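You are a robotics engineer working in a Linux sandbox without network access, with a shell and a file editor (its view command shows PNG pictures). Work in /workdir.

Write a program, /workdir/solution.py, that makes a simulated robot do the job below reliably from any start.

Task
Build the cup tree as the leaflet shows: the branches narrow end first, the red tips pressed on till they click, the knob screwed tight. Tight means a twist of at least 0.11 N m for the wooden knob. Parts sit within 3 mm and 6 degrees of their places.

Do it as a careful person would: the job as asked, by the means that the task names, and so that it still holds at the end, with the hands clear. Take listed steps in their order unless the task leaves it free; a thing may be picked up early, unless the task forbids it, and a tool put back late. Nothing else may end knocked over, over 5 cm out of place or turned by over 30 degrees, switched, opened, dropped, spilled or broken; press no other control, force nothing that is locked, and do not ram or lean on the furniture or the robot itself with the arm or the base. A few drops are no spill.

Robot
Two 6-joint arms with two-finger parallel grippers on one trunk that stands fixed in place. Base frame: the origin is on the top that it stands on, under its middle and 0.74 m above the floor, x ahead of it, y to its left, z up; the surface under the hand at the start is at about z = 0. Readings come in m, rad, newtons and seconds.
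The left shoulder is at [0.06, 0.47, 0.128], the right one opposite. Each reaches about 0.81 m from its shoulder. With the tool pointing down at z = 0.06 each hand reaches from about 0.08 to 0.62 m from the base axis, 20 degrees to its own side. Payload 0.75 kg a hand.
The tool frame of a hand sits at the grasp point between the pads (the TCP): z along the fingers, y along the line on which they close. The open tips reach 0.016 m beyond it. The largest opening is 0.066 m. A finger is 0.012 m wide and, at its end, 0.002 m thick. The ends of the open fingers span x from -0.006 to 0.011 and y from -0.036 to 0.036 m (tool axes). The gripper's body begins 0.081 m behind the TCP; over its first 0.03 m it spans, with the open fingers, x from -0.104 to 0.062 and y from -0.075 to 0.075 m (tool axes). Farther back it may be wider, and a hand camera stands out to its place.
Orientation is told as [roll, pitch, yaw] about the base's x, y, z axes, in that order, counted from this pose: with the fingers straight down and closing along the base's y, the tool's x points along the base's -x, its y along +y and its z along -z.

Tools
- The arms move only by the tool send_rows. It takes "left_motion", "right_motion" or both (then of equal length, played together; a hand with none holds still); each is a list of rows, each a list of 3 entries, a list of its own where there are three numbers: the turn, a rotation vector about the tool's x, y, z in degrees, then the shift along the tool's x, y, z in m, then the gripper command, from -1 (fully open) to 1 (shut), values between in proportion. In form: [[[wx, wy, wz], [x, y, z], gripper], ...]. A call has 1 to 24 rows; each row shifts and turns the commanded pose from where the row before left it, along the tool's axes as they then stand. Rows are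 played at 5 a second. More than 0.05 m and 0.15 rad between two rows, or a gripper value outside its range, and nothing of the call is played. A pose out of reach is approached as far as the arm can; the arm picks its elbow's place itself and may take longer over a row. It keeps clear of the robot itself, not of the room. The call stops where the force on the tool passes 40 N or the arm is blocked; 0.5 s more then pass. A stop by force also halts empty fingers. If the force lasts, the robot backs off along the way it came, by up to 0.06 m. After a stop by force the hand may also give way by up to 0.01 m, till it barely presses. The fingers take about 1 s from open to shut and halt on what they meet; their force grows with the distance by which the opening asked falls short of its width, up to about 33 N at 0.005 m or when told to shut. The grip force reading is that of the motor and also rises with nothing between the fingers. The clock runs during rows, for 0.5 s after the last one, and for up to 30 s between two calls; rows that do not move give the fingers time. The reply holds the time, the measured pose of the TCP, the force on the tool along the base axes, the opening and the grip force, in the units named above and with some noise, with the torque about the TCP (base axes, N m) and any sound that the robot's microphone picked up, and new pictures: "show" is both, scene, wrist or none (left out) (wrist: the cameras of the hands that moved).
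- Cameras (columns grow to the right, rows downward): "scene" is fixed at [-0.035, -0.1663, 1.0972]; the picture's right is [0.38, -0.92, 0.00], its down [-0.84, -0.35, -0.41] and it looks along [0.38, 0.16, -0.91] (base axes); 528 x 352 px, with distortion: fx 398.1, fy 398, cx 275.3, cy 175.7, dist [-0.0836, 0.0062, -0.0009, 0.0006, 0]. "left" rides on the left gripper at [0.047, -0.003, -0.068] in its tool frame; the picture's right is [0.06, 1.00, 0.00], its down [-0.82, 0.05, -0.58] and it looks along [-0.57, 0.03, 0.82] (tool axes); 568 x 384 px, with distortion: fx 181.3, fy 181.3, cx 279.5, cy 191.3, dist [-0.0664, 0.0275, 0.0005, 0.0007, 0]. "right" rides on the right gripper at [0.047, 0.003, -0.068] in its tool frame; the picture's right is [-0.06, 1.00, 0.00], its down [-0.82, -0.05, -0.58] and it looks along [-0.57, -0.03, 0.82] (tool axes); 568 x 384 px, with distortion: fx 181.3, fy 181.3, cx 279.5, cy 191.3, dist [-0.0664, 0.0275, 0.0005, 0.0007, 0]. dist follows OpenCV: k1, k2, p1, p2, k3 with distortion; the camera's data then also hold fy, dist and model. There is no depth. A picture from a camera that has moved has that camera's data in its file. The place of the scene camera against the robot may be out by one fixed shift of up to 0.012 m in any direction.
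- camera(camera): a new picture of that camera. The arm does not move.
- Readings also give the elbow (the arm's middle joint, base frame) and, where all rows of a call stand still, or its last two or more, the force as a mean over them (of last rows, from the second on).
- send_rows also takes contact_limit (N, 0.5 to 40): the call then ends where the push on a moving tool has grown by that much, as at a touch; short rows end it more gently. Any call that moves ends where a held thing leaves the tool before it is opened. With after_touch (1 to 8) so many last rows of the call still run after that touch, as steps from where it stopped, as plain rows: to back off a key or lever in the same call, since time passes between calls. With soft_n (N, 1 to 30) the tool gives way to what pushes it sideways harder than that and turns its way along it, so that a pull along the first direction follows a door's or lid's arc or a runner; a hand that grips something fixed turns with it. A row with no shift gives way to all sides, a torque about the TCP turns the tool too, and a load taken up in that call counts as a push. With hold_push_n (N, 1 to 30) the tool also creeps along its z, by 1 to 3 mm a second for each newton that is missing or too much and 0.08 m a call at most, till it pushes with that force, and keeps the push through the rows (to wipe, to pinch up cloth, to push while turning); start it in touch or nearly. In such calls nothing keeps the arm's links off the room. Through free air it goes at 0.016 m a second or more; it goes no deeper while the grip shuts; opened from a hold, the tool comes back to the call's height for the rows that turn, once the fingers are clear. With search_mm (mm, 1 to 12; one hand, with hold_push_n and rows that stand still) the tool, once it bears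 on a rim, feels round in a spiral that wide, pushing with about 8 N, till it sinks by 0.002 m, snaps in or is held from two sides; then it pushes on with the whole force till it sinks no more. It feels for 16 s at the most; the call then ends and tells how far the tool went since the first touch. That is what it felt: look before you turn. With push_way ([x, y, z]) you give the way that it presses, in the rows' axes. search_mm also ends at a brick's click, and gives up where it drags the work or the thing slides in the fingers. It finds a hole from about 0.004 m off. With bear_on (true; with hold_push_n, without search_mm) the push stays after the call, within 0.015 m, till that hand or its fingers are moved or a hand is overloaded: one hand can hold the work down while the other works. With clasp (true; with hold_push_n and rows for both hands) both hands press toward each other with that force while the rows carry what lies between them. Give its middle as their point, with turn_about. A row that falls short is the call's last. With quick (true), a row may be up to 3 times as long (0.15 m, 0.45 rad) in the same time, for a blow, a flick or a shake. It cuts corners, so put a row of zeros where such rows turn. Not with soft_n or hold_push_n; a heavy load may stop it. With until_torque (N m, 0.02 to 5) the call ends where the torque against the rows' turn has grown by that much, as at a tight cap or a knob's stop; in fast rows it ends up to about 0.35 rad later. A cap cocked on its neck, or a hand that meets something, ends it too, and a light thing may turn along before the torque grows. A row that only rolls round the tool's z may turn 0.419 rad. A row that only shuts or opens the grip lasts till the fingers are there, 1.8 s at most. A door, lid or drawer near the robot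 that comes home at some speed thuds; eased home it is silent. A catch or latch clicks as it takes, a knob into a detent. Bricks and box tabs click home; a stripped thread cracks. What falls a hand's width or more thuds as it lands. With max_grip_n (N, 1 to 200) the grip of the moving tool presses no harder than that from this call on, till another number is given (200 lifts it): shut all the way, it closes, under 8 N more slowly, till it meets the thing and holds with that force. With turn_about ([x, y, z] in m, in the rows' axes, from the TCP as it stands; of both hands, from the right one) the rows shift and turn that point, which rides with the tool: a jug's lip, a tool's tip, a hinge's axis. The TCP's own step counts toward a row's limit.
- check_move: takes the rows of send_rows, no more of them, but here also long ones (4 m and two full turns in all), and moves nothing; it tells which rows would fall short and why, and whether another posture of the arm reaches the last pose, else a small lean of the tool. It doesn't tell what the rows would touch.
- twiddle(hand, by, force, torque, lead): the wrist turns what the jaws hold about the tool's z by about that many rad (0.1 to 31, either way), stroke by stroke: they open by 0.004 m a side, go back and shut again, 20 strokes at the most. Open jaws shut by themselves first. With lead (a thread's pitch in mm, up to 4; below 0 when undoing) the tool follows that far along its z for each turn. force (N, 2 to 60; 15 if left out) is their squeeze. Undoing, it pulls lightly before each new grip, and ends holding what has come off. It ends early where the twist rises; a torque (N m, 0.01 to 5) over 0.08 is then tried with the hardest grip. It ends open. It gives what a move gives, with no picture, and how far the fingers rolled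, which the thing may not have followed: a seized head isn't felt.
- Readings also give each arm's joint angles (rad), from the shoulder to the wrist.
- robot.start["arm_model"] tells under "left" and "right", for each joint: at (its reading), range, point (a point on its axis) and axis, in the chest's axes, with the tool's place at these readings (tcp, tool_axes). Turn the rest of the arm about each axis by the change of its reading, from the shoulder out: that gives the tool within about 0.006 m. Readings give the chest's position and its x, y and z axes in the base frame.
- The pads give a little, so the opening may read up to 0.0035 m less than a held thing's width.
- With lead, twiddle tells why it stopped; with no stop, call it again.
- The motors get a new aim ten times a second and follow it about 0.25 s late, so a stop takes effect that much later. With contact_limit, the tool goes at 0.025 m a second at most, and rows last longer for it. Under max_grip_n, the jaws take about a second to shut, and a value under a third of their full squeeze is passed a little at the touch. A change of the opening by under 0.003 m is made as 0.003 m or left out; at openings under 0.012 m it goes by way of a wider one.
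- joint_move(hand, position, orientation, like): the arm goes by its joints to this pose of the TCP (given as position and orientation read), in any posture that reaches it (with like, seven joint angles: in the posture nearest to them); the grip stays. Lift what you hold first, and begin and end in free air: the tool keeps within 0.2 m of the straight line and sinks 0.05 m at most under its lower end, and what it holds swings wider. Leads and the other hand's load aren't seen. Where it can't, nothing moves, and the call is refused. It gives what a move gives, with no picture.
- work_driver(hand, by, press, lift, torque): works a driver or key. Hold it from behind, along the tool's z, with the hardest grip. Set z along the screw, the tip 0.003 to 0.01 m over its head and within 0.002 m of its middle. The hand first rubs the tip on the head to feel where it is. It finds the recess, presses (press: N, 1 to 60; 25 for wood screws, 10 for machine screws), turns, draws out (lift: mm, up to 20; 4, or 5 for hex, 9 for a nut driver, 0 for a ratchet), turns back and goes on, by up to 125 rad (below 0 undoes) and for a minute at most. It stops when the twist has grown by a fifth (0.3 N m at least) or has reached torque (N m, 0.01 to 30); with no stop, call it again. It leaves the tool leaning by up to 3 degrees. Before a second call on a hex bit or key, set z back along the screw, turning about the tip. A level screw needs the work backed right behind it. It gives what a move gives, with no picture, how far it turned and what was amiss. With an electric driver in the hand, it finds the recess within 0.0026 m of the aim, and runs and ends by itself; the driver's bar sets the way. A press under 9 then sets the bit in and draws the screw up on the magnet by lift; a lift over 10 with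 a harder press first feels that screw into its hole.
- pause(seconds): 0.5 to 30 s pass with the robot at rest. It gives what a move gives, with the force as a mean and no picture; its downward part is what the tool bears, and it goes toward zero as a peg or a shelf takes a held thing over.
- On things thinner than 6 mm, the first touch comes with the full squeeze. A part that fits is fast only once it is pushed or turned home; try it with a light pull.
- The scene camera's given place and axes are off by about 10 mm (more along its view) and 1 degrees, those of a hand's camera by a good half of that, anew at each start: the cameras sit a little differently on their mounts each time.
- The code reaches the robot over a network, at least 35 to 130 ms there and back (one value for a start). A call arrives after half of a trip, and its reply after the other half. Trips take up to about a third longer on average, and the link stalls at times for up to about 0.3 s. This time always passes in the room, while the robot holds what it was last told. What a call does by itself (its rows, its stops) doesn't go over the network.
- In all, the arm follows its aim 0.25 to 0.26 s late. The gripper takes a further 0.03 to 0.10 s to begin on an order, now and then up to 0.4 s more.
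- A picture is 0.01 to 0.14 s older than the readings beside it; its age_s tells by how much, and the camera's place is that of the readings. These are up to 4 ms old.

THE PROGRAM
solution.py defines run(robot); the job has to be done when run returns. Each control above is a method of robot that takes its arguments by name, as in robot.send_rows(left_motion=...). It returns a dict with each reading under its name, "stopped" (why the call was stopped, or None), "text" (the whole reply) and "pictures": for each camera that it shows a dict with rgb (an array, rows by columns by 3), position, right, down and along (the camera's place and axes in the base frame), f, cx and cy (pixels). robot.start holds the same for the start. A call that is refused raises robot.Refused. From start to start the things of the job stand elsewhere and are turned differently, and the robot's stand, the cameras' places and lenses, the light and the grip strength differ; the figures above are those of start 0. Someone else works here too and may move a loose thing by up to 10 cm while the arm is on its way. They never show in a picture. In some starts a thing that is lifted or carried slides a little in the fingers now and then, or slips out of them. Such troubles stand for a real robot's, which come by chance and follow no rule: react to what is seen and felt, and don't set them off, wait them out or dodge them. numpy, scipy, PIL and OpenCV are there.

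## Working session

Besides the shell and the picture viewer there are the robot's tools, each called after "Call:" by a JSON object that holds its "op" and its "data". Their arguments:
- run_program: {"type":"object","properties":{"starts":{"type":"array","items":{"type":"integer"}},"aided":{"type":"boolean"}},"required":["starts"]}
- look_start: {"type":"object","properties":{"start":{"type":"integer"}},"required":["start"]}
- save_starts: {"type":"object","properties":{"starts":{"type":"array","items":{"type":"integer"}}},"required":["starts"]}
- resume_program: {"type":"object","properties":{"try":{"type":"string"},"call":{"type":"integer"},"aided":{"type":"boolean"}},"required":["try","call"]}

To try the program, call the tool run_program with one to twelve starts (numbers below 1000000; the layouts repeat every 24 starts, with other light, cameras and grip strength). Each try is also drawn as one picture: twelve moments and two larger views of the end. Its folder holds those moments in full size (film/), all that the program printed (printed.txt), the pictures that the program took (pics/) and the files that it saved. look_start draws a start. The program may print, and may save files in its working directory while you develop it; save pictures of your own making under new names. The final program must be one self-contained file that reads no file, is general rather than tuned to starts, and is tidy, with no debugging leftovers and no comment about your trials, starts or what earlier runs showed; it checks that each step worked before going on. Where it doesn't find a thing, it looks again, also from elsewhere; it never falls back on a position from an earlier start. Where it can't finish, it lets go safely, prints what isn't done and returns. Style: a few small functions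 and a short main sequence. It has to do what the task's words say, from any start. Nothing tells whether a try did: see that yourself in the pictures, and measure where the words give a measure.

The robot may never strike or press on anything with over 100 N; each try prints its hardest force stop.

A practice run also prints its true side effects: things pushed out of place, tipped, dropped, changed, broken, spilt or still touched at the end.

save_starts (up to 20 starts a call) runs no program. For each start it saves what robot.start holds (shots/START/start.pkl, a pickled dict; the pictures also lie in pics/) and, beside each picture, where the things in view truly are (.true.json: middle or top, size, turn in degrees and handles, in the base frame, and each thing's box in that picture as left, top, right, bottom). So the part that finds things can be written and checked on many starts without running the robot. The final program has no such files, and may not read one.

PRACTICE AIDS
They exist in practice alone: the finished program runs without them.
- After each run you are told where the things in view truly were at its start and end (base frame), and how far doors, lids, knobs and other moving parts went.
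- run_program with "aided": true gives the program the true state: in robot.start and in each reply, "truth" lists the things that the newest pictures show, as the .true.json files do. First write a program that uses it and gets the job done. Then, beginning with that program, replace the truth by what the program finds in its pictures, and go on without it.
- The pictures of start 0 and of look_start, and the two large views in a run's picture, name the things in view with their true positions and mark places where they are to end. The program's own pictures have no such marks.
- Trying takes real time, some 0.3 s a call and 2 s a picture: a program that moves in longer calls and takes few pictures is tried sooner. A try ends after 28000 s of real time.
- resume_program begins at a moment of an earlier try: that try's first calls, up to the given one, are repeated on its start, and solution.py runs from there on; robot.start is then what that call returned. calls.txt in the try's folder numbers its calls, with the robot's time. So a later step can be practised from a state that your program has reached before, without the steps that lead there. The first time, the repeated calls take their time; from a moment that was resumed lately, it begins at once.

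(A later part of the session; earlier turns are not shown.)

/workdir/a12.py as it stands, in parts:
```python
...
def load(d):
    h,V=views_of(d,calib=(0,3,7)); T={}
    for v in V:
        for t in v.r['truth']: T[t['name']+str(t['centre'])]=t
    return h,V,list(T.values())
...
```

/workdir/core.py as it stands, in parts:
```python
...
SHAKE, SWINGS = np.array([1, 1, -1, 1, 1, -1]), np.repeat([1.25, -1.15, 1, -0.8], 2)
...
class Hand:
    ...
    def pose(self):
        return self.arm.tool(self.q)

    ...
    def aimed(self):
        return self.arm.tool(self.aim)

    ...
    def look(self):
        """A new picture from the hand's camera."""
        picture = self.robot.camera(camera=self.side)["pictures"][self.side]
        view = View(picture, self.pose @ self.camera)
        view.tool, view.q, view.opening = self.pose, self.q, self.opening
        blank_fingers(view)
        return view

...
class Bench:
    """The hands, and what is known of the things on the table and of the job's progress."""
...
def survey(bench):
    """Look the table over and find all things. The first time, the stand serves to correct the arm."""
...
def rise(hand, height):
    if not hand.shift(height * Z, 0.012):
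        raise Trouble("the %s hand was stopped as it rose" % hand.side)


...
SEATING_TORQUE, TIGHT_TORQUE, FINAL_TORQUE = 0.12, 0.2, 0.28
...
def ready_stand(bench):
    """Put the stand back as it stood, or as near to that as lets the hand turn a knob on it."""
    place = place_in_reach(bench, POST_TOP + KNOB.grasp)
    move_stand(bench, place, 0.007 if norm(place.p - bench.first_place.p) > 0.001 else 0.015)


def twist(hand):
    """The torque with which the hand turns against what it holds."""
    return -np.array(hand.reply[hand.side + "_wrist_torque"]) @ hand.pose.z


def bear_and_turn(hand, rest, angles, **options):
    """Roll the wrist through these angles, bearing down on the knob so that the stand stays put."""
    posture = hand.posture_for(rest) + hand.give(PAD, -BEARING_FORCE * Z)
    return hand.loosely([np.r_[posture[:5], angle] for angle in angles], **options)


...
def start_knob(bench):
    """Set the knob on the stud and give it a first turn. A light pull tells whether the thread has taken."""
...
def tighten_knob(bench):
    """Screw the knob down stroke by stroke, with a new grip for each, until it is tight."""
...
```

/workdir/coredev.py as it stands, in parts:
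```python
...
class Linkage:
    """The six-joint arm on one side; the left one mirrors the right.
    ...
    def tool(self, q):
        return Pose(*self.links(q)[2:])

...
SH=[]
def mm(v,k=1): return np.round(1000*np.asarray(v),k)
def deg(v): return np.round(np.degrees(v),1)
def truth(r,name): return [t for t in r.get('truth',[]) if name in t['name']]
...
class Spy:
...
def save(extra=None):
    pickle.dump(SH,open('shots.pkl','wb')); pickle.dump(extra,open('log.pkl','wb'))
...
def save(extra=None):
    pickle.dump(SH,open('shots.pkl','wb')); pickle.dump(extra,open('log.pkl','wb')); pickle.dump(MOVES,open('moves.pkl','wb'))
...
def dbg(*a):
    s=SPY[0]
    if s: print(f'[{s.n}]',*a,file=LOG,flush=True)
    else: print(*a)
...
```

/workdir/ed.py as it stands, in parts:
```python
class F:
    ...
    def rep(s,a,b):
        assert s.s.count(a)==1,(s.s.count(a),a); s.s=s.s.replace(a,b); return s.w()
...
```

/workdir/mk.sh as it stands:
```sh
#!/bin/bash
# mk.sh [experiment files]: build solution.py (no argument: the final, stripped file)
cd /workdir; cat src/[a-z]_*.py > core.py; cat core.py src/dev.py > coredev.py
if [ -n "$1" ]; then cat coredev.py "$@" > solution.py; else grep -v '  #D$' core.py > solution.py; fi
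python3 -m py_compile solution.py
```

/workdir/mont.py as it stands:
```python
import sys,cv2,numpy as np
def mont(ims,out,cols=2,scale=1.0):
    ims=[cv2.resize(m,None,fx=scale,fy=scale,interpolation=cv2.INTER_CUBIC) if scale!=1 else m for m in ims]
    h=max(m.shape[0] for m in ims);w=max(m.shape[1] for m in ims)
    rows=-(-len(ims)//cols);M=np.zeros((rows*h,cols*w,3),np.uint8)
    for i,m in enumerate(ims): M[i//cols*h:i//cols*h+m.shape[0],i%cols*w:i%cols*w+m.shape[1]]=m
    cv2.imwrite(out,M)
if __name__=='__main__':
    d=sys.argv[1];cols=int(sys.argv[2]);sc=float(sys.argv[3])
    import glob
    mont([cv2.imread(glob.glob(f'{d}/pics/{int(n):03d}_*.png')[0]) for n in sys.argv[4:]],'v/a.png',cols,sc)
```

```bash
cd /workdir && cat src/dev.py ex/main.py ex/knob.py lg.sh lg2.sh sh.py c3.py; ls ex; ls runs | tail -20
```

```text
# ---- dev only
import pickle
np.set_printoptions(suppress=True, linewidth=200)
SH=[]
def mm(v,k=1): return np.round(1000*np.asarray(v),k)
def deg(v): return np.round(np.degrees(v),1)
def truth(r,name): return [t for t in r.get('truth',[]) if name in t['name']]
def notes(r): return [l for l in r['text'].split('\n') if not any(l.startswith(a) for a in('time','left_','right_','chest','left joints','right joints','stops so far'))]
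class Spy:
    def __init__(s,robot): s.r=robot; s.start=robot.start; s.Refused=robot.Refused; s.last=robot.start; s.n=0; s.tag=''; s.truth=robot.start.get('truth',[]); s.moves=[]; SPY[0]=s
    def __getattr__(s,name):
        def call(**k):
            r=getattr(s.r,name)(**k); s.n+=1
            if name=='camera':
                s.truth=r.get('truth',[]); SH.append((f'{s.tag}#{s.n}',k['camera'],{**{a:b for a,b in s.last.items() if a!='pictures'},**r}))
            elif name!='check_move':
                s.last=r; t=notes(r)
                if t: dbg('   NOTE',name,[x[:230] for x in t])
            return r
        return call
def save(extra=None):
    pickle.dump(SH,open('shots.pkl','wb')); pickle.dump(extra,open('log.pkl','wb'))
def frame(z,xhint):
    z=unit(z); y=unit(np.cross(z,xhint)); return np.c_[np.cross(y,z),y,z]
def sph(az,tilt): az,tilt=np.radians([az,tilt]); return np.array([np.sin(tilt)*np.cos(az),np.sin(tilt)*np.sin(az),np.cos(tilt)])
def viewpose(target,az,tilt,dist,row=150):
    v=-sph(az,tilt); R=frame(v,sph(az,tilt+90))@about(1,np.arctan2(0.57,0.82)+np.arctan((row-191)/181.))
    return Pose(np.asarray(target)-v*dist-R@[0.047,0,-0.068],R)
def jump(h,goal): return h.play(h.arc(h.arm.joints(h.aim),h.arm.joints(goal)))
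def draw(view,shape,pose,blockers=(),box=(190,0,190,260),sc=3,img=None):
    x,y,w,h=box
    if img is None:
        img=cv2.resize(view.rgb[y:y+h,x:x+w,::-1],None,fx=sc,fy=sc,interpolation=cv2.INTER_CUBIC); img=(255*(np.clip(img,0,255)/255.)**0.7).astype(np.uint8)
    for q in (outline(view,shape,pose,blockers)[1]-[x,y]+.5)*sc-.5: cv2.circle(img,tuple(int(round(a)) for a in q),1,(0,0,255),-1)
    return img
MOVES=[]
def _hook():
    old=Hand.play
    def play(h,postures,**k):
        ok=old(h,postures,**k); MOVES.append((h.side,h.reply['time'],h.aim.copy(),h.q.copy(),np.r_[h.force,h.reply[h.side+'_wrist_torque']],ok,dict(k))); return ok
    Hand.play=play
_hook()
def save(extra=None):
    pickle.dump(SH,open('shots.pkl','wb')); pickle.dump(extra,open('log.pkl','wb')); pickle.dump(MOVES,open('moves.pkl','wb'))
def resumed(robot):
    robot=Spy(robot); r=robot.pause(seconds=.5); robot.start={**r,'pictures':{s:robot.camera(camera=s)['pictures'][s] for s in('left','right')}}; return robot

SPY=[None]
LOG=open('dbg.txt','a')
def dbg(*a):
    s=SPY[0]
    if s: print(f'[{s.n}]',*a,file=LOG,flush=True)
    else: print(*a)
SEEN=[]
def _hook2():
    global see_stand
    old=see_stand
    def see_stand(bench,*a,**k):
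        h=bench.hand; before=bench.stand
        try: return old(bench,*a,**k)
        finally: SEEN.append(dict(i=len(SH)-1,camera=(h.camera.p,h.camera.R),offsets=h.arm.offsets.copy(),bias=(h.arm.bias.p,h.arm.bias.R),part=h.part and (h.part.kind.name,h.part.pose.p,h.part.pose.R),stand=(before.p,before.R),first=(bench.first_place.p,bench.first_place.R),branches={k:(b.pose.p,b.pose.R) for k,b in bench.branches.items()}))
_hook2()
def save(extra=None):
    for n,v in dict(shots=SH,log=extra,moves=MOVES,seen=SEEN).items(): pickle.dump(v,open(n+'.pkl','wb'))
def dump_things(things): return [('B',t.pose.p,t.pose.R,t.size) if isinstance(t,Block) else ('R',t.start,t.end,t.radius) for t in things]
def load_things(L): return [Block(Pose(t[1],t[2]),t[3]) if t[0]=='B' else Rod(*t[1:]) for t in L]
def _hook3():
    old=Space.route
    def route(s,a,b):
        try: return old(s,a,b)
        except Trouble:
            pickle.dump((s.arm.mirror,s.arm.offsets,s.arm.bias.p,s.arm.bias.R,s.spheres,dump_things(s.obstacles),a,b),open('route.pkl','wb')); raise
    Space.route=route
_hook3()
_run=run
def run(robot):
    import traceback
    robot=Spy(robot)
    try: _run(robot)
    except Exception: t=traceback.format_exc(); dbg(t); print(t.strip().split('\n')[-1])
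    finally: save()
def final_twist(hand, rest):
    def show(tag):
        hand.look(); T=SPY[0].last; k=truth(SH[-1][2],'knob'); s=truth(SH[-1][2],'stand')
        dbg(tag,'q6',deg(hand.q[5]),'lag',deg(hand.aim[5]-hand.q[5]),'twist',round(twist(hand),2),'knob',k and k[0]['yaw'],'stand',s and s[0]['yaw'])
    show('stop'); a0=hand.q[5]
    for i,angle in enumerate(a0 - 0.025 * np.arange(1, 21)):
        bear_and_turn(hand, rest, [angle] * (len(SWINGS) + 1)); show('step')
        if twist(hand)>.6: break
    return 1
def run(robot):
    import traceback
    robot=Spy(robot)
    try:
        bench=Bench(robot); survey(bench); ready_stand(bench); start_knob(bench); tighten_knob(bench)
    except Exception: t=traceback.format_exc(); dbg(t); print(t.strip().split('\n')[-1])
    finally: save()
#!/bin/bash
# lg.sh RUN [extra grep -v patterns]: the short log
d=$(ls -d runs/$1* | head -1); shift
a=(); for p in "$@"; do a+=(-e "$p"); done
grep -v -e '  feed' -e '\] hold' -e 'see branch' -e '\] stand' -e 'spot \[0. 0. 0.\]' -e '^  File' -e '^    ' -e '\] found' -e '\] branches' "${a[@]}" $d/dbg.txt | cut -c1-170
#!/bin/bash
# very short log
for d in $(ls -d runs/$1*); do echo "== $d"; grep -e 'Trouble' -e 'CLICK' -e '\] peck' -e '\] bring' -e 'twists' -e '\] fast' -e 'NOTE' -e 'Error' -e '\] tree' -e '\] expect' $d/dbg.txt | grep -v -e "heard: snap'" -e 'torque grew' | sed -e 's/  */ /g' -e 's/\[ /[/g' | cut -c1-${2:-130} | awk '{printf "%s | ", $0} END {print ""}'; done
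import pickle,sys,cv2,numpy as np
from mont import mont
def load(d):
    import glob
    return pickle.load(open(glob.glob(f'runs/{d}*/shots.pkl')[0],'rb'))
if __name__=='__main__':
    S=load(sys.argv[1]);cols=int(sys.argv[2]);sc=float(sys.argv[3]);x,y,w,h=map(int,sys.argv[4].split(','))
    idx=[int(a) for a in sys.argv[5:]] or range(len(S))
    ims=[]
    for i in idx:
        tag,cam,r=S[i];m=np.ascontiguousarray(r['pictures'][cam]['rgb'][y:y+h,x:x+w,::-1])
        m=cv2.resize(m,None,fx=sc,fy=sc,interpolation=cv2.INTER_CUBIC)
        cv2.putText(m,f'{i} {tag}',(2,12),0,0.45,(0,255,255),1);ims.append(m)
    mont(ims,'v/a.png',cols)
import json,glob,numpy as np
def things(s):
    T={}
    for f in glob.glob(f'shots/{s}/pics/*.true.json'):
        d=json.load(open(f)); d=d if isinstance(d,list) else d.get('things',d)
        for t in d: T[(t['name'],tuple(np.round(t['centre'],2)))]=t
    return list(T.values())
if __name__=='__main__':
  for s in range(24):
    T=things(s); st=[t for t in T if 'stand' in t['name']][0]; p=np.array(st['centre'][:2])
    d=lambda n:sorted(int(1000*np.linalg.norm(np.array(t['centre'][:2])-p)) for t in T if n in t['name'])
    lf=[t for t in T if 'leaflet' in t['name'] and t['centre'][1]>-.2]
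    print(s,np.round(p,2),'L',round(np.linalg.norm(p-[.06,.47]),3),'R',round(np.linalg.norm(p-[.06,-.47]),3),'tips',d('cap'),'knob',d('knob'),'br',d('steel')[:1],'leaf dx',[round(t['centre'][0]-p[0],2) for t in lf],'tube',d('tube')[:1])
appr.py
common.py
common2.py
depth.py
dith.py
e1.py
e10.py
e11.py
e2.py
e3.py
e4.py
e5.py
e6.py
e7.py
e8.py
e9.py
knob.py
main.py
shake.py
028_start4
028_start7
029_start0
029_start4
030_start0
030_start3
031_start13
031_start3
032_start0
032_start13
033_start0
033_start13
034_start13
034_start7
035_start1
035_start14
035_start16
035_start18
036_start14
036_start18
```

```bash
cd /workdir && cat runs/036_start14/dbg.txt | cut -c1-200; cat runs/036_start14/printed.txt | head -30; ls runs/036_start14 runs/036_start14/film; python3 c3.py
```

```text
[23] calibrated 11 [-0. -1. -3. 20. 16. -8.] [362.9  28.2   0. ] 97.4
[23] branches [0.65, 0.68, 0.63, 0.69]
[23] found [('bra', 0.269, 0.25), ('bra', 0.315, 0.248), ('bra', 0.361, 0.246), ('bra', 0.408, 0.244), ('red', 0.259, 0.068), ('red', 0.208, 0.077), ('red', 0.118, -0.07), ('red', 0.367, -0.097), ('kn
[26] stand 0.73 415 [0.2 1.9 0.7] [-0.3 -0.3 -0.2]
[34] lifted [-2.1  3.8  3.1] 12.0 [-12.5  15.4 -16.9] 0.0216 angle 0.0 shift [-15.2  53.1   0. ] [0.88 0.5  0.99 0.22 1.48 2.24]
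[38] expect [346.5  79.9   0. ] 96.7
[39] locate 0.28 [353.   79.2   0. ] 94.9
[39] Traceback (most recent call last):
  File "solution.py", line 1936, in run
    bench=Bench(robot); survey(bench); ready_stand(bench); start_knob(bench); tighten_knob(bench)
                                       ~~~~~~~~~~~^^^^^^^
  File "solution.py", line 1680, in ready_stand
    move_stand(bench, place, 0.007 if norm(place.p - bench.first_place.p) > 0.001 else 0.015)
    ~~~~~~~~~~^^^^^^^^^^^^^^^^^^^^^^^^^^^^^^^^^^^^^^^^^^^^^^^^^^^^^^^^^^^^^^^^^^^^^^^^^^^^^^^
  File "solution.py", line 1451, in move_stand
    bench.stand = locate_tree(bench, [hand.look()], bench.stand, 0.2 + 0.4 * abs(angle))
                  ~~~~~~~~~~~^^^^^^^^^^^^^^^^^^^^^^^^^^^^^^^^^^^^^^^^^^^^^^^^^^^^^^^^^^^
  File "solution.py", line 1113, in locate_tree
    raise Trouble("the stand is not where it should be")
<run_path>.Trouble: the stand is not where it should be

<run_path>.Trouble: the stand is not where it should be
runs/036_start14:
calls.txt
dbg.txt
film
film.png
log.pkl
moves.pkl
pics
printed.txt
seen.pkl
shots.pkl
solution.py

runs/036_start14/film:
00_0s.png
01_5s.png
02_11s.png
03_11s.png
04_16s.png
05_23s.png
06_33s.png
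07_39s.png
08_44s.png
09_44s.png
10_50s.png
11_51s.png
0 [0.22 0.17] L 0.341 R 0.663 tips [163, 164, 170, 181] knob [184] br [187] leaf dx [np.float64(0.36)] tube [404]
1 [0.16 0.13] L 0.352 R 0.613 tips [112, 216, 219, 274] knob [332] br [193] leaf dx [] tube [419]
2 [0.34 0.12] L 0.442 R 0.655 tips [107, 163, 166, 194] knob [151] br [214] leaf dx [] tube [354]
3 [0.26 0.1 ] L 0.418 R 0.604 tips [153, 163, 169, 202] knob [265] br [225] leaf dx [] tube [381]
4 [0.29 0.11] L 0.428 R 0.62 tips [142, 161, 177, 188] knob [139] br [160] leaf dx [np.float64(0.28)] tube [387]
5 [0.19 0.12] L 0.371 R 0.607 tips [121, 177, 181, 197] knob [332] br [198] leaf dx [np.float64(0.37)] tube [362]
6 [0.29 0.04] L 0.49 R 0.556 tips [141, 145, 156, 183] knob [197] br [252] leaf dx [] tube [317]
7 [0.37 0.17] L 0.431 R 0.715 tips [134, 144, 232, 245] knob [174] br [127] leaf dx [] tube [453]
8 [0.22 0.15] L 0.36 R 0.636 tips [187, 218, 275, 313] knob [135] br [171] leaf dx [] tube [426]
9 [0.27 0.16] L 0.38 R 0.662 tips [151, 196, 281, 288] knob [160] br [127] leaf dx [] tube [436]
10 [0.34 0.13] L 0.435 R 0.664 tips [182, 201, 205, 286] knob [208] br [156] leaf dx [np.float64(0.25)] tube [414]
11 [0.19 0.12] L 0.374 R 0.602 tips [145, 181, 185, 255] knob [404] br [201] leaf dx [] tube [400]
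12 [0.14 0.16] L 0.324 R 0.631 tips [202, 247, 308, 399] knob [352] br [239] leaf dx [] tube [400]
13 [ 0.22 -0.02] L 0.518 R 0.476 tips [120, 172, 215, 228] knob [240] br [213] leaf dx [np.float64(0.34)] tube [258]
14 [0.37 0.03] L 0.535 R 0.588 tips [110, 129, 162, 263] knob [142] br [217] leaf dx [np.float64(0.25)] tube [315]
15 [0.24 0.07] L 0.435 R 0.571 tips [144, 181, 187, 216] knob [249] br [238] leaf dx [] tube [353]
16 [0.22 0.28] L 0.254 R 0.762 tips [150, 162, 203, 338] knob [210] br [147] leaf dx [np.float64(0.38)] tube [995]
17 [0.22 0.12] L 0.388 R 0.61 tips [103, 130, 137, 216] knob [175] br [204] leaf dx [] tube [398]
18 [0.4  0.23] L 0.413 R 0.776 tips [173, 175, 190, 289] knob [122] br [150] leaf dx [] tube [465]
19 [0.25 0.2 ] L 0.325 R 0.701 tips [114, 135, 231, 280] knob [158] br [155] leaf dx [] tube [435]
20 [0.3  0.12] L 0.419 R 0.641 tips [129, 135, 174, 242] knob [347] br [130] leaf dx [] tube [405]
21 [0.28 0.15] L 0.385 R 0.659 tips [167, 205, 259, 289] knob [198] br [144] leaf dx [np.float64(0.35)] tube [432]
22 [0.33 0.22] L 0.368 R 0.742 tips [121, 136, 195, 259] knob [137] br [187] leaf dx [np.float64(0.26)] tube [943]
23 [0.16 0.06] L 0.424 R 0.539 tips [174, 242, 245, 333] knob [203] br [212] leaf dx [] tube [345]
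```

```bash
cd /workdir && cat > d1.py <<'E'
import pickle,sys,glob,numpy as np
from coredev import *
d=glob.glob(f'runs/{sys.argv[1]}*')[0]
M=pickle.load(open(d+'/moves.pkl','rb')); L=Linkage('left')
for s,t,aim,q,f,ok,k in M[int(sys.argv[2]):]:
    print(round(t,1),mm(L.tool(aim).p,0),mm(L.tool(q).p,0),np.round(L.tool(q).z,2),np.round(L.tool(q).R[:,1],2),np.round(f,2),ok,k)
S=pickle.load(open(d+'/shots.pkl','rb'))
for i,(tag,c,r) in enumerate(S): print(i,tag,[(t['name'],t.get('centre'),t.get('yaw')) for t in r.get('truth',[]) if 'stand' in t['name']])
E
python3 d1.py 036_start14 -18
```

```text
18.2 [401. 185. 326.] [402. 187. 326.] [-0.03 -0.48 -0.88] [ 0.95 -0.28  0.12] [-9.6   5.4  -8.3   0.01 -0.2   0.09] True {}
20.3 [359. 101. 339.] [359. 102. 340.] [ 0.08 -0.2  -0.98] [0.96 0.28 0.02] [-7.4   8.4  -8.8  -0.05  0.05 -0.07] True {}
22.6 [306.  76. 326.] [307.  73. 318.] [ 0.24 -0.15 -0.96] [ 0.36  0.93 -0.06] [  8.   -14.5    9.1    0.15   0.24   0.  ] True {}
24.1 [216.  14. 316.] [211.  13. 314.] [ 0.54  0.07 -0.84] [0.12 0.98 0.16] [ -1.1   17.5  -10.7   -0.13   0.04  -0.14] True {}
33.0 [216.  14. 316.] [213.  13. 316.] [ 0.54  0.08 -0.84] [0.11 0.98 0.16] [-0.6  14.1  -8.   -0.18  0.02 -0.18] True {}
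36.8 [369.  31. 220.] [372.  32. 222.] [-0.04 -0.27 -0.96] [-0.98  0.2  -0.01] [ 5.9  -7.4   5.4   0.21  0.03 -0.02] True {}
37.9 [363.  34. 205.] [366.  33. 195.] [-0.04 -0.29 -0.96] [-0.97  0.22 -0.03] [ 13.6  -14.9    4.7    0.24   0.05  -0.05] True {}
38.9 [368.  32. 190.] [368.  32. 189.] [-0.05 -0.28 -0.96] [-0.98  0.21 -0.01] [-10.1   11.8   -6.2   -0.11  -0.18   0.02] True {}
39.9 [367.  36. 205.] [369.  34. 191.] [-0.05 -0.28 -0.96] [-0.98  0.21 -0.01] [ 1.4  -2.8  -4.5  -0.14 -0.2   0.08] True {}
40.7 [365.  33. 194.] [368.  33. 190.] [-0.05 -0.28 -0.96] [-0.98  0.21 -0.01] [ 3.8  -4.3   2.1  -0.12 -0.05  0.02] True {}
41.9 [365.  33. 194.] [368.  33. 190.] [-0.05 -0.28 -0.96] [-0.98  0.21 -0.01] [  9.4  -11.1    7.2    0.13  -0.12   0.03] True {}
42.7 [365.  33. 198.] [368.  33. 190.] [-0.05 -0.28 -0.96] [-0.98  0.21 -0.01] [ 1.4  -0.9  -5.5  -0.38 -0.35  0.08] True {}
43.5 [365.  33. 202.] [367.  36. 189.] [-0.06 -0.27 -0.96] [-0.98  0.22 -0.  ] [-11.7   14.1  -15.9   -0.35  -0.22  -0.07] True {}
44.3 [365.  33. 206.] [366.  37. 193.] [-0.06 -0.26 -0.96] [-0.98  0.21  0.  ] [-12.5   15.4  -16.9   -0.21  -0.13   0.03] True {}
46.9 [350.  87. 206.] [353.  82. 198.] [-0.05 -0.28 -0.96] [-0.97  0.22 -0.02] [ 12.8  -15.     2.3   -0.14  -0.45  -0.05] True {}
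48.1 [350.  87. 194.] [351.  83. 198.] [-0.04 -0.3  -0.95] [-0.98  0.22 -0.03] [  9.2  -10.9    9.5    0.1   -0.11  -0.04] True {}
49.9 [350.  87. 194.] [351.  83. 198.] [-0.04 -0.3  -0.95] [-0.97  0.22 -0.03] [-1.5   0.1  -0.4   0.   -0.1  -0.03] True {}
51.1 [350.  87. 224.] [350.  88. 221.] [-0.05 -0.28 -0.96] [-0.98  0.21 -0.01] [-5.6   6.2  -5.4  -0.25 -0.13  0.02] True {}
0 #3 [('cup tree stand', [0.367, 0.032, 0.106], -83.0)]
1 #5 [('cup tree stand', [0.367, 0.032, 0.106], -83.0)]
2 #7 [('cup tree stand', [0.367, 0.032, 0.106], -83.0)]
3 #9 [('cup tree stand', [0.367, 0.032, 0.106], -83.0)]
4 #11 [('cup tree stand', [0.367, 0.032, 0.106], -83.0)]
5 #13 [('cup tree stand', [0.367, 0.032, 0.106], -83.0)]
6 #15 [('cup tree stand', [0.367, 0.032, 0.106], -83.0)]
7 #17 [('cup tree stand', [0.367, 0.032, 0.106], -83.0)]
8 #19 [('cup tree stand', [0.367, 0.032, 0.106], -83.0)]
9 #21 [('cup tree stand', [0.367, 0.032, 0.106], -83.0)]
10 #23 [('cup tree stand', [0.367, 0.032, 0.106], -83.0)]
11 #26 [('cup tree stand', [0.367, 0.032, 0.106], -83.0)]
12 #39 [('cup tree stand', [0.353, 0.039, 0.106], -91.0)]
```

```bash
cd /workdir && python3 - <<'E'
import cv2,numpy as np
a=[cv2.imread(f'runs/036_start14/film/{n}.png') for n in ('09_44s','10_50s','11_51s')]
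print([x.shape for x in a])
from sh import load
S=load('036_start14')
b=[np.ascontiguousarray(S[i][2]['pictures']['left']['rgb'][:,:,::-1]) for i in (11,12)]
from mont import mont
h=384
ims=[cv2.resize(x,(568,384)) for x in a[:2]]+b
mont(ims,'v/a.png',2)
E
cat runs/036_start14/calls.txt | tail -16 | cut -c1-200
```

```text
[(400, 640, 3), (400, 640, 3), (400, 640, 3)]
24 33.0 s send_rows
25 36.8 s send_rows
26 36.8 s camera
27 37.9 s send_rows
28 38.9 s send_rows
29 39.9 s send_rows
30 40.7 s send_rows
31 41.9 s send_rows
32 42.7 s send_rows
33 43.5 s send_rows
34 44.3 s send_rows
35 46.9 s send_rows
36 48.1 s send_rows
37 49.9 s send_rows
38 51.1 s send_rows
39 51.2 s camera
```

View /workdir/v/a.png

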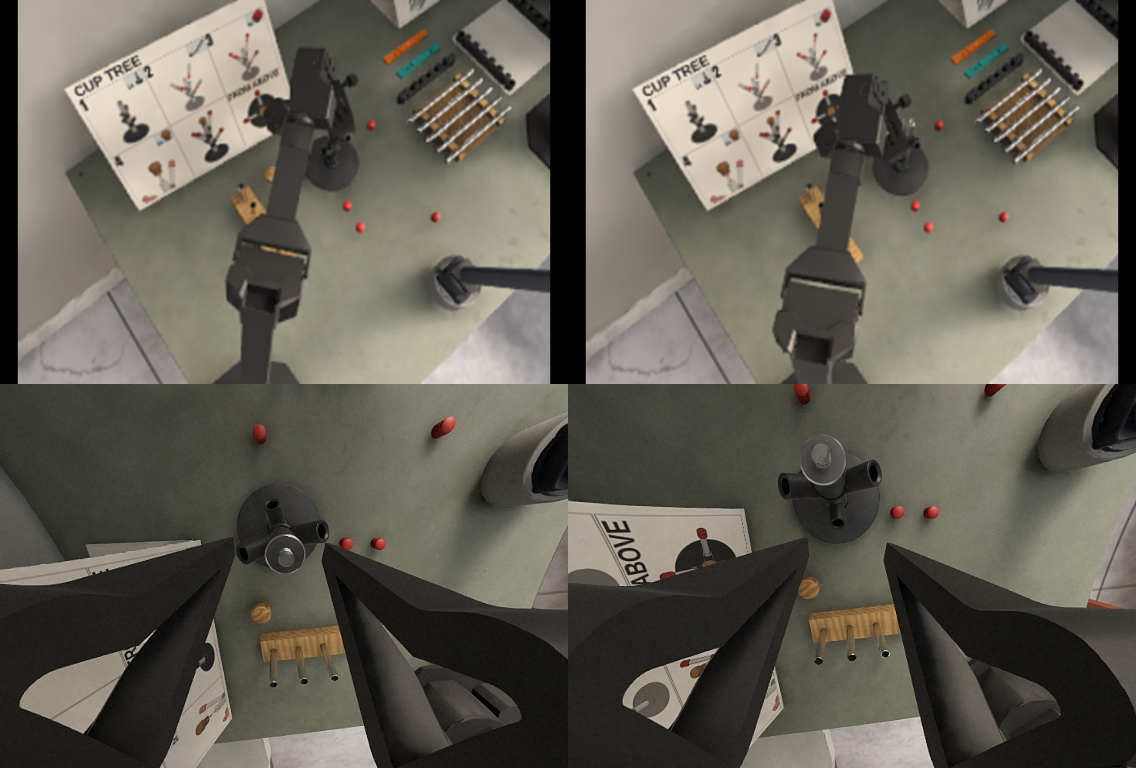

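```bash
cd /workdir && cat ed.py && python3 - <<'E'
from ed import F
F('i_').rep("""        while hand.pose.p[2] < start.p[2] + 0.002 and hand.aimed.p[2] < rest.p[2] + 0.02:
            rise(hand, 0.004)
""","""        while hand.pose.p[2] < start.p[2] + 0.01 and hand.aimed.p[2] < rest.p[2] + 0.04:
            rise(hand, 0.004)
            dbg('  rise', mm(hand.aimed.p - rest.p), mm(hand.pose.p - start.p), np.round(hand.force, 1), truth(hand.robot.camera(camera='left'), 'stand')[0]['centre'])  #D
""")
E
cat > ex/knob.py <<'E'
def final_twist(hand, rest):
    twists=[0.]
    def show(tag):
        hand.look(); k=truth(SH[-1][2],'knob'); s=truth(SH[-1][2],'stand')
        dbg(tag,'q6',deg(hand.q[5]),'lag',deg(hand.aim[5]-hand.q[5]),'twist',round(twist(hand),2),'knob',k and (k[0]['yaw'],k[0]['centre'][2]),'stand',s and s[0]['yaw'])
    show('stop'); a0=hand.q[5]
    for i,angle in enumerate(a0 - 0.025 * np.arange(1, 13)):
        bear_and_turn(hand, rest, [angle] * (len(SWINGS) + 1)); twists.append(twist(hand))
        if i%2: show('step')
        if min(twists[-2:])>FINAL_TORQUE: break
    show('end'); dbg('twists',np.round(twists,2))
    return np.minimum(twists[1:], twists[:-1]).max()
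def run(robot):
    import traceback
    robot=Spy(robot)
    try:
        bench=Bench(robot); survey(bench); ready_stand(bench); start_knob(bench); tighten_knob(bench)
    except Exception: t=traceback.format_exc(); dbg(t); print(t.strip().split('\n')[-1])
    finally: save()
E
./mk.sh ex/knob.py
```

```text
class F:
    def __init__(s,n): import glob; s.p=glob.glob('/workdir/src/'+n+'*')[0]; s.s=open(s.p).read()
    def rep(s,a,b):
        assert s.s.count(a)==1,(s.s.count(a),a); s.s=s.s.replace(a,b); return s.w()
    def cut(s,a,b,new):
        i=s.s.index(a); j=s.s.index(b,i) if b else len(s.s); s.s=s.s[:i]+new+s.s[j:]; return s.w()
    def w(s): open(s.p,'w').write(s.s); return s
```

Call:
{"op": "run_program", "data": {"starts": [14], "aided": true}}

```text
start 14: the program ran to its end; ended at 252 s after 137 calls; force stops 0; side effects: mt knob is still touched; picture: runs/037_start14/film.png
truly, at the start (base frame, m): cup tree stand middle [0.367, 0.032, 0.106], turned -83.0 degrees; steel branch middle [0.272, 0.252, 0.051], turned -92.0 degrees; steel branch middle [0.318, 0.25, 0.051], turned -92.0 degrees; steel branch middle [0.364, 0.249, 0.051], turned -92.0 degrees; steel branch middle [0.41, 0.247, 0.051], turned -92.0 degrees; red tip cap middle [0.264, 0.071, 0.01], turned 105.0 degrees; red tip cap middle [0.211, 0.078, 0.01], turned 128.0 degrees; red tip cap middle [0.124, -0.069, 0.01], turned 7.0 degrees; red tip cap middle [0.374, -0.097, 0.01], turned -66.0 degrees; wooden knob middle [0.418, 0.165, 0.018], turned -123.0 degrees; wooden branch holder middle [0.341, 0.25, 0.012], turned -2.0 degrees; leaflet middle [0.614, 0.226, 0.133], turned -97.0 degrees; long bright tube middle [0.291, -0.28, 0.022], turned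 -90.0 degrees; long bright tube middle [0.26, -0.28, 0.022], turned -90.0 degrees; long bright tube middle [0.322, -0.28, 0.022], turned -90.0 degrees; long bright tube middle [0.229, -0.28, 0.022], turned -90.0 degrees
truly, at the end (base frame, m): cup tree stand middle [0.346, 0.083, 0.106], turned -86.0 degrees; steel branch middle [0.272, 0.252, 0.051], turned -92.0 degrees; steel branch middle [0.318, 0.25, 0.051], turned -92.0 degrees; steel branch middle [0.364, 0.249, 0.051], turned -92.0 degrees; steel branch middle [0.41, 0.247, 0.051], turned -92.0 degrees; red tip cap middle [0.264, 0.071, 0.01], turned 105.0 degrees; red tip cap middle [0.211, 0.078, 0.01], turned 128.0 degrees; red tip cap middle [0.124, -0.069, 0.01], turned 7.0 degrees; red tip cap middle [0.374, -0.097, 0.01], turned -66.0 degrees; wooden knob middle [0.346, 0.083, 0.22], turned -135.0 degrees; wooden branch holder middle [0.341, 0.25, 0.012], turned -2.0 degrees; white rack base middle [0.325, -0.55, 0.02], turned -90.0 degrees; leaflet middle [0.614, 0.226, 0.133], turned -97.0 degrees; long bright tube middle [0.291, -0.28, 0.022], turned -90.0 degrees; long bright tube middle [0.322, -0.28, 0.022], turned -90.0 degrees; long bright tube middle [0.26, -0.28, 0.022], turned -90.0 degrees
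Refused: row 1 steps farther than a row can; nothing moved
```

```bash
cd /workdir && cat runs/037_start14/dbg.txt | cut -c1-200
```

```text
[23] calibrated 11 [-0.  1. -4. 19. 16. -6.] [363.2  28.6   0. ] 97.6
[23] branches [0.69, 0.69, 0.64, 0.7]
[23] found [('bra', 0.269, 0.25), ('bra', 0.315, 0.248), ('bra', 0.361, 0.246), ('bra', 0.407, 0.244), ('red', 0.259, 0.068), ('red', 0.208, 0.077), ('red', 0.121, -0.067), ('red', 0.364, -0.097), ('k
[26] stand 0.72 440 [-1.3 -0.3  0.5] [ 0.1 -0.2 -0.6]
[31]   rise [0. 0. 4.] [ 0.2 -0.3 -0.4] [-8.  16.6 -4.9] [0.367, 0.032, 0.106]
[33]   rise [0. 0. 8.] [ 0.2 -0.2  0.5] [-8.3 15.8 -7.8] [0.367, 0.032, 0.106]
[35]   rise [ 0.  0. 12.] [-0.5  0.3  0.2] [-8.7 17.8 -8.4] [0.367, 0.032, 0.106]
[37]   rise [ 0.  0. 16.] [-1.3  1.4  3.3] [ -9.8  17.6 -16.4] [0.366, 0.034, 0.108]
[39]   rise [ 0.  0. 20.] [-1.1  1.1  7.5] [ -9.5  19.1 -17.6] [0.365, 0.034, 0.112]
[41]   rise [ 0.  0. 24.] [-1.7 -0.  11.3] [ -9.8  19.7 -17.3] [0.365, 0.033, 0.116]
[41] lifted [-1.7 -0.  11.3] 24.0 [ -9.8  19.7 -17.3] 0.0214 angle 0.0 shift [-13.7  55.3   0. ] [ 1.07  0.55  0.88 -0.26  1.57 -2.14]
[45] expect [345.3  81.2   0. ] 96.7
[46] locate 0.72 [344.2  80.7   0. ] 98.7
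[51] see knob 0.77 79 [-0.4  1.3  0.3]
[53] see knob 0.71 79 [ 0.7 -0.1  1. ]
[60] grip 0.0321 spin 40.0 2.91
[63] hold 0.61 0.62 0.62 1 [ 0.2  0.2 32.4] [-0.   0.1  0. ] -0.8
[65] hold 0.69 0.69 0.65 2 [ 0.2  0.1 32.3] [-0.1 -0.   0.1] -0.8
[65] stand 0.72 409 [1.  2.3 0.3] [-0.  -0.4  0. ]
[69] hold 0.67 0.68 0.66 3 [ 0.1  0.1 32.4] [-0.1 -0.   0.2] -0.7
[69] stand 0.72 404 [ 0.4 -0.4  0.1] [ 0.1 -0.4  0. ]
[69] spot [0. 0. 0.]
[75] crept [0.  0.2 3.5]
[76]   feed 2.0 1.4 [-0.8 -0.9 -1.4] [-6.3  5.3  5.7]
[77]   feed 4.0 2.6 [ 0.5 -1.6 -2.6] [ 1.  -1.2  0.7]
[78]   feed 6.0 3.5 [-1.3 -0.9 -3.6] [-2.1  1.3  1.4]
[79]   feed 8.0 4.8 [-0.2 -0.3 -4.8] [-4.3  4.2  4.2]
[80]   feed 10.0 6.0 [ 0.4 -0.3 -6. ] [ 9.3 -8.7 -7.9]
[80] peck [ 0.  -0.5 -3.5]
[80] knob sunk 3.5 [ 8.4 -9.4  8.1]
[81] stroke True [ 3.7 -1.9 -0.2] [-5.   4.6 -1.1] 0.1 0.0 0.0321
[82] stroke True [-0.7 -2.1 -1.1] [ 6.1 -8.5 11.5] 0.08 -2.5 0.0321
[83] fast True [ 0.3 -1.1  0.1] 4.5
[91] locate 0.69 [345.6  81.8   0. ] 98.9
[91] knob 0.75 79 [  0.2   0.4 206.5]
[91] colour [1.]
[100] stroke True [ 4.7 -3.5 -0.8] [ 1.8 -1.7  4.8] 0.03 0.15 0.0321
[101] stroke True [-2.1 -3.  -1.9] [  7.4 -10.2  13. ] 0.02 -2.49 0.0321
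[107] stroke True [ 2.9 -2.   0.1] [-4.8  6.5 -0.8] -0.0 0.16 0.0321
[108] stroke True [-4.7 -3.5 -0.6] [ 2.5 -6.  12.7] 0.02 -2.49 0.0321
[114] stroke True [ 2.1 -4.  -1.4] [ 10.2 -14.9  14.3] 0.05 0.16 0.0321
[115] stroke True [-3.7 -3.2 -1.8] [ 5.1 -8.5 12.3] 0.01 -2.49 0.0321
[120] locate 0.7 [340.7  80.9   0. ] 94.7
[120] knob 0.69 84 [  0.3   0.3 203.3]
[120] colour [1.]
[130] stroke True [ 4.6 -2.9  0.1] [ 1.4 -0.4  2.5] -0.0 0.16 0.0321
[131] stroke True [-0.8 -2.7 -1.1] [  9.6 -12.2  13.7] 0.01 -2.5 0.0321
[136] Traceback (most recent call last):
  File "solution.py", line 1940, in run
    bench=Bench(robot); survey(bench); ready_stand(bench); start_knob(bench); tighten_knob(bench)
                                                                              ~~~~~~~~~~~~^^^^^^^
  File "solution.py", line 1773, in tighten_knob
    bench.tight = stroke(hand, rest) and final_twist(hand, rest) > TIGHT_TORQUE
                  ~~~~~~^^^^^^^^^^^^
  File "solution.py", line 1698, in stroke
    going = bear_and_turn(hand, rest, angles, until_torque=SEATING_TORQUE)
  File "solution.py", line 1692, in bear_and_turn
    return hand.loosely([np.r_[posture[:5], angle] for angle in angles], **options)
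           ~~~~~~~~~~~~^^^^^^^^^^^^^^^^^^^^^^^^^^^^^^^^^^^^^^^^^^^^^^^^^^^^^^^^^^^^
  File "solution.py", line 796, in loosely
    return self.play(postures + self.sag + np.outer(shares, self.band * SHAKE), touching=True, **options)
           ~~~~~~~~~^^^^^^^^^^^^^^^^^^^^^^^^^^^^^^^^^^^^^^^^^^^^^^^^^^^^^^^^^^^^^^^^^^^^^^^^^^^^^^^^^^^^^
  File "solution.py", line 1889, in play
    ok=old(h,postures,**k); MOVES.append((h.side,h.reply['time'],h.aim.copy(),h.q.copy(),np.r_[h.force,h.reply[h.side+'_wrist_torque']],ok,dict(k))); return ok
  File "solution.py", line 739, in play
    reply = self.read(self.robot.send_rows(**{self.side + "_motion": rows}, **options))
                      ~~~~~~~~~~~~~~~~~~~~^^^^^^^^^^^^^^^^^^^^^^^^^^^^^^^^^^^^^^^^^^^^
  File "solution.py", line 1862, in call
    r=getattr(s.r,name)(**k); s.n+=1
           ~~~~~~~~~~~~^^
Refused: row 1 steps farther than a row can; nothing moved
```

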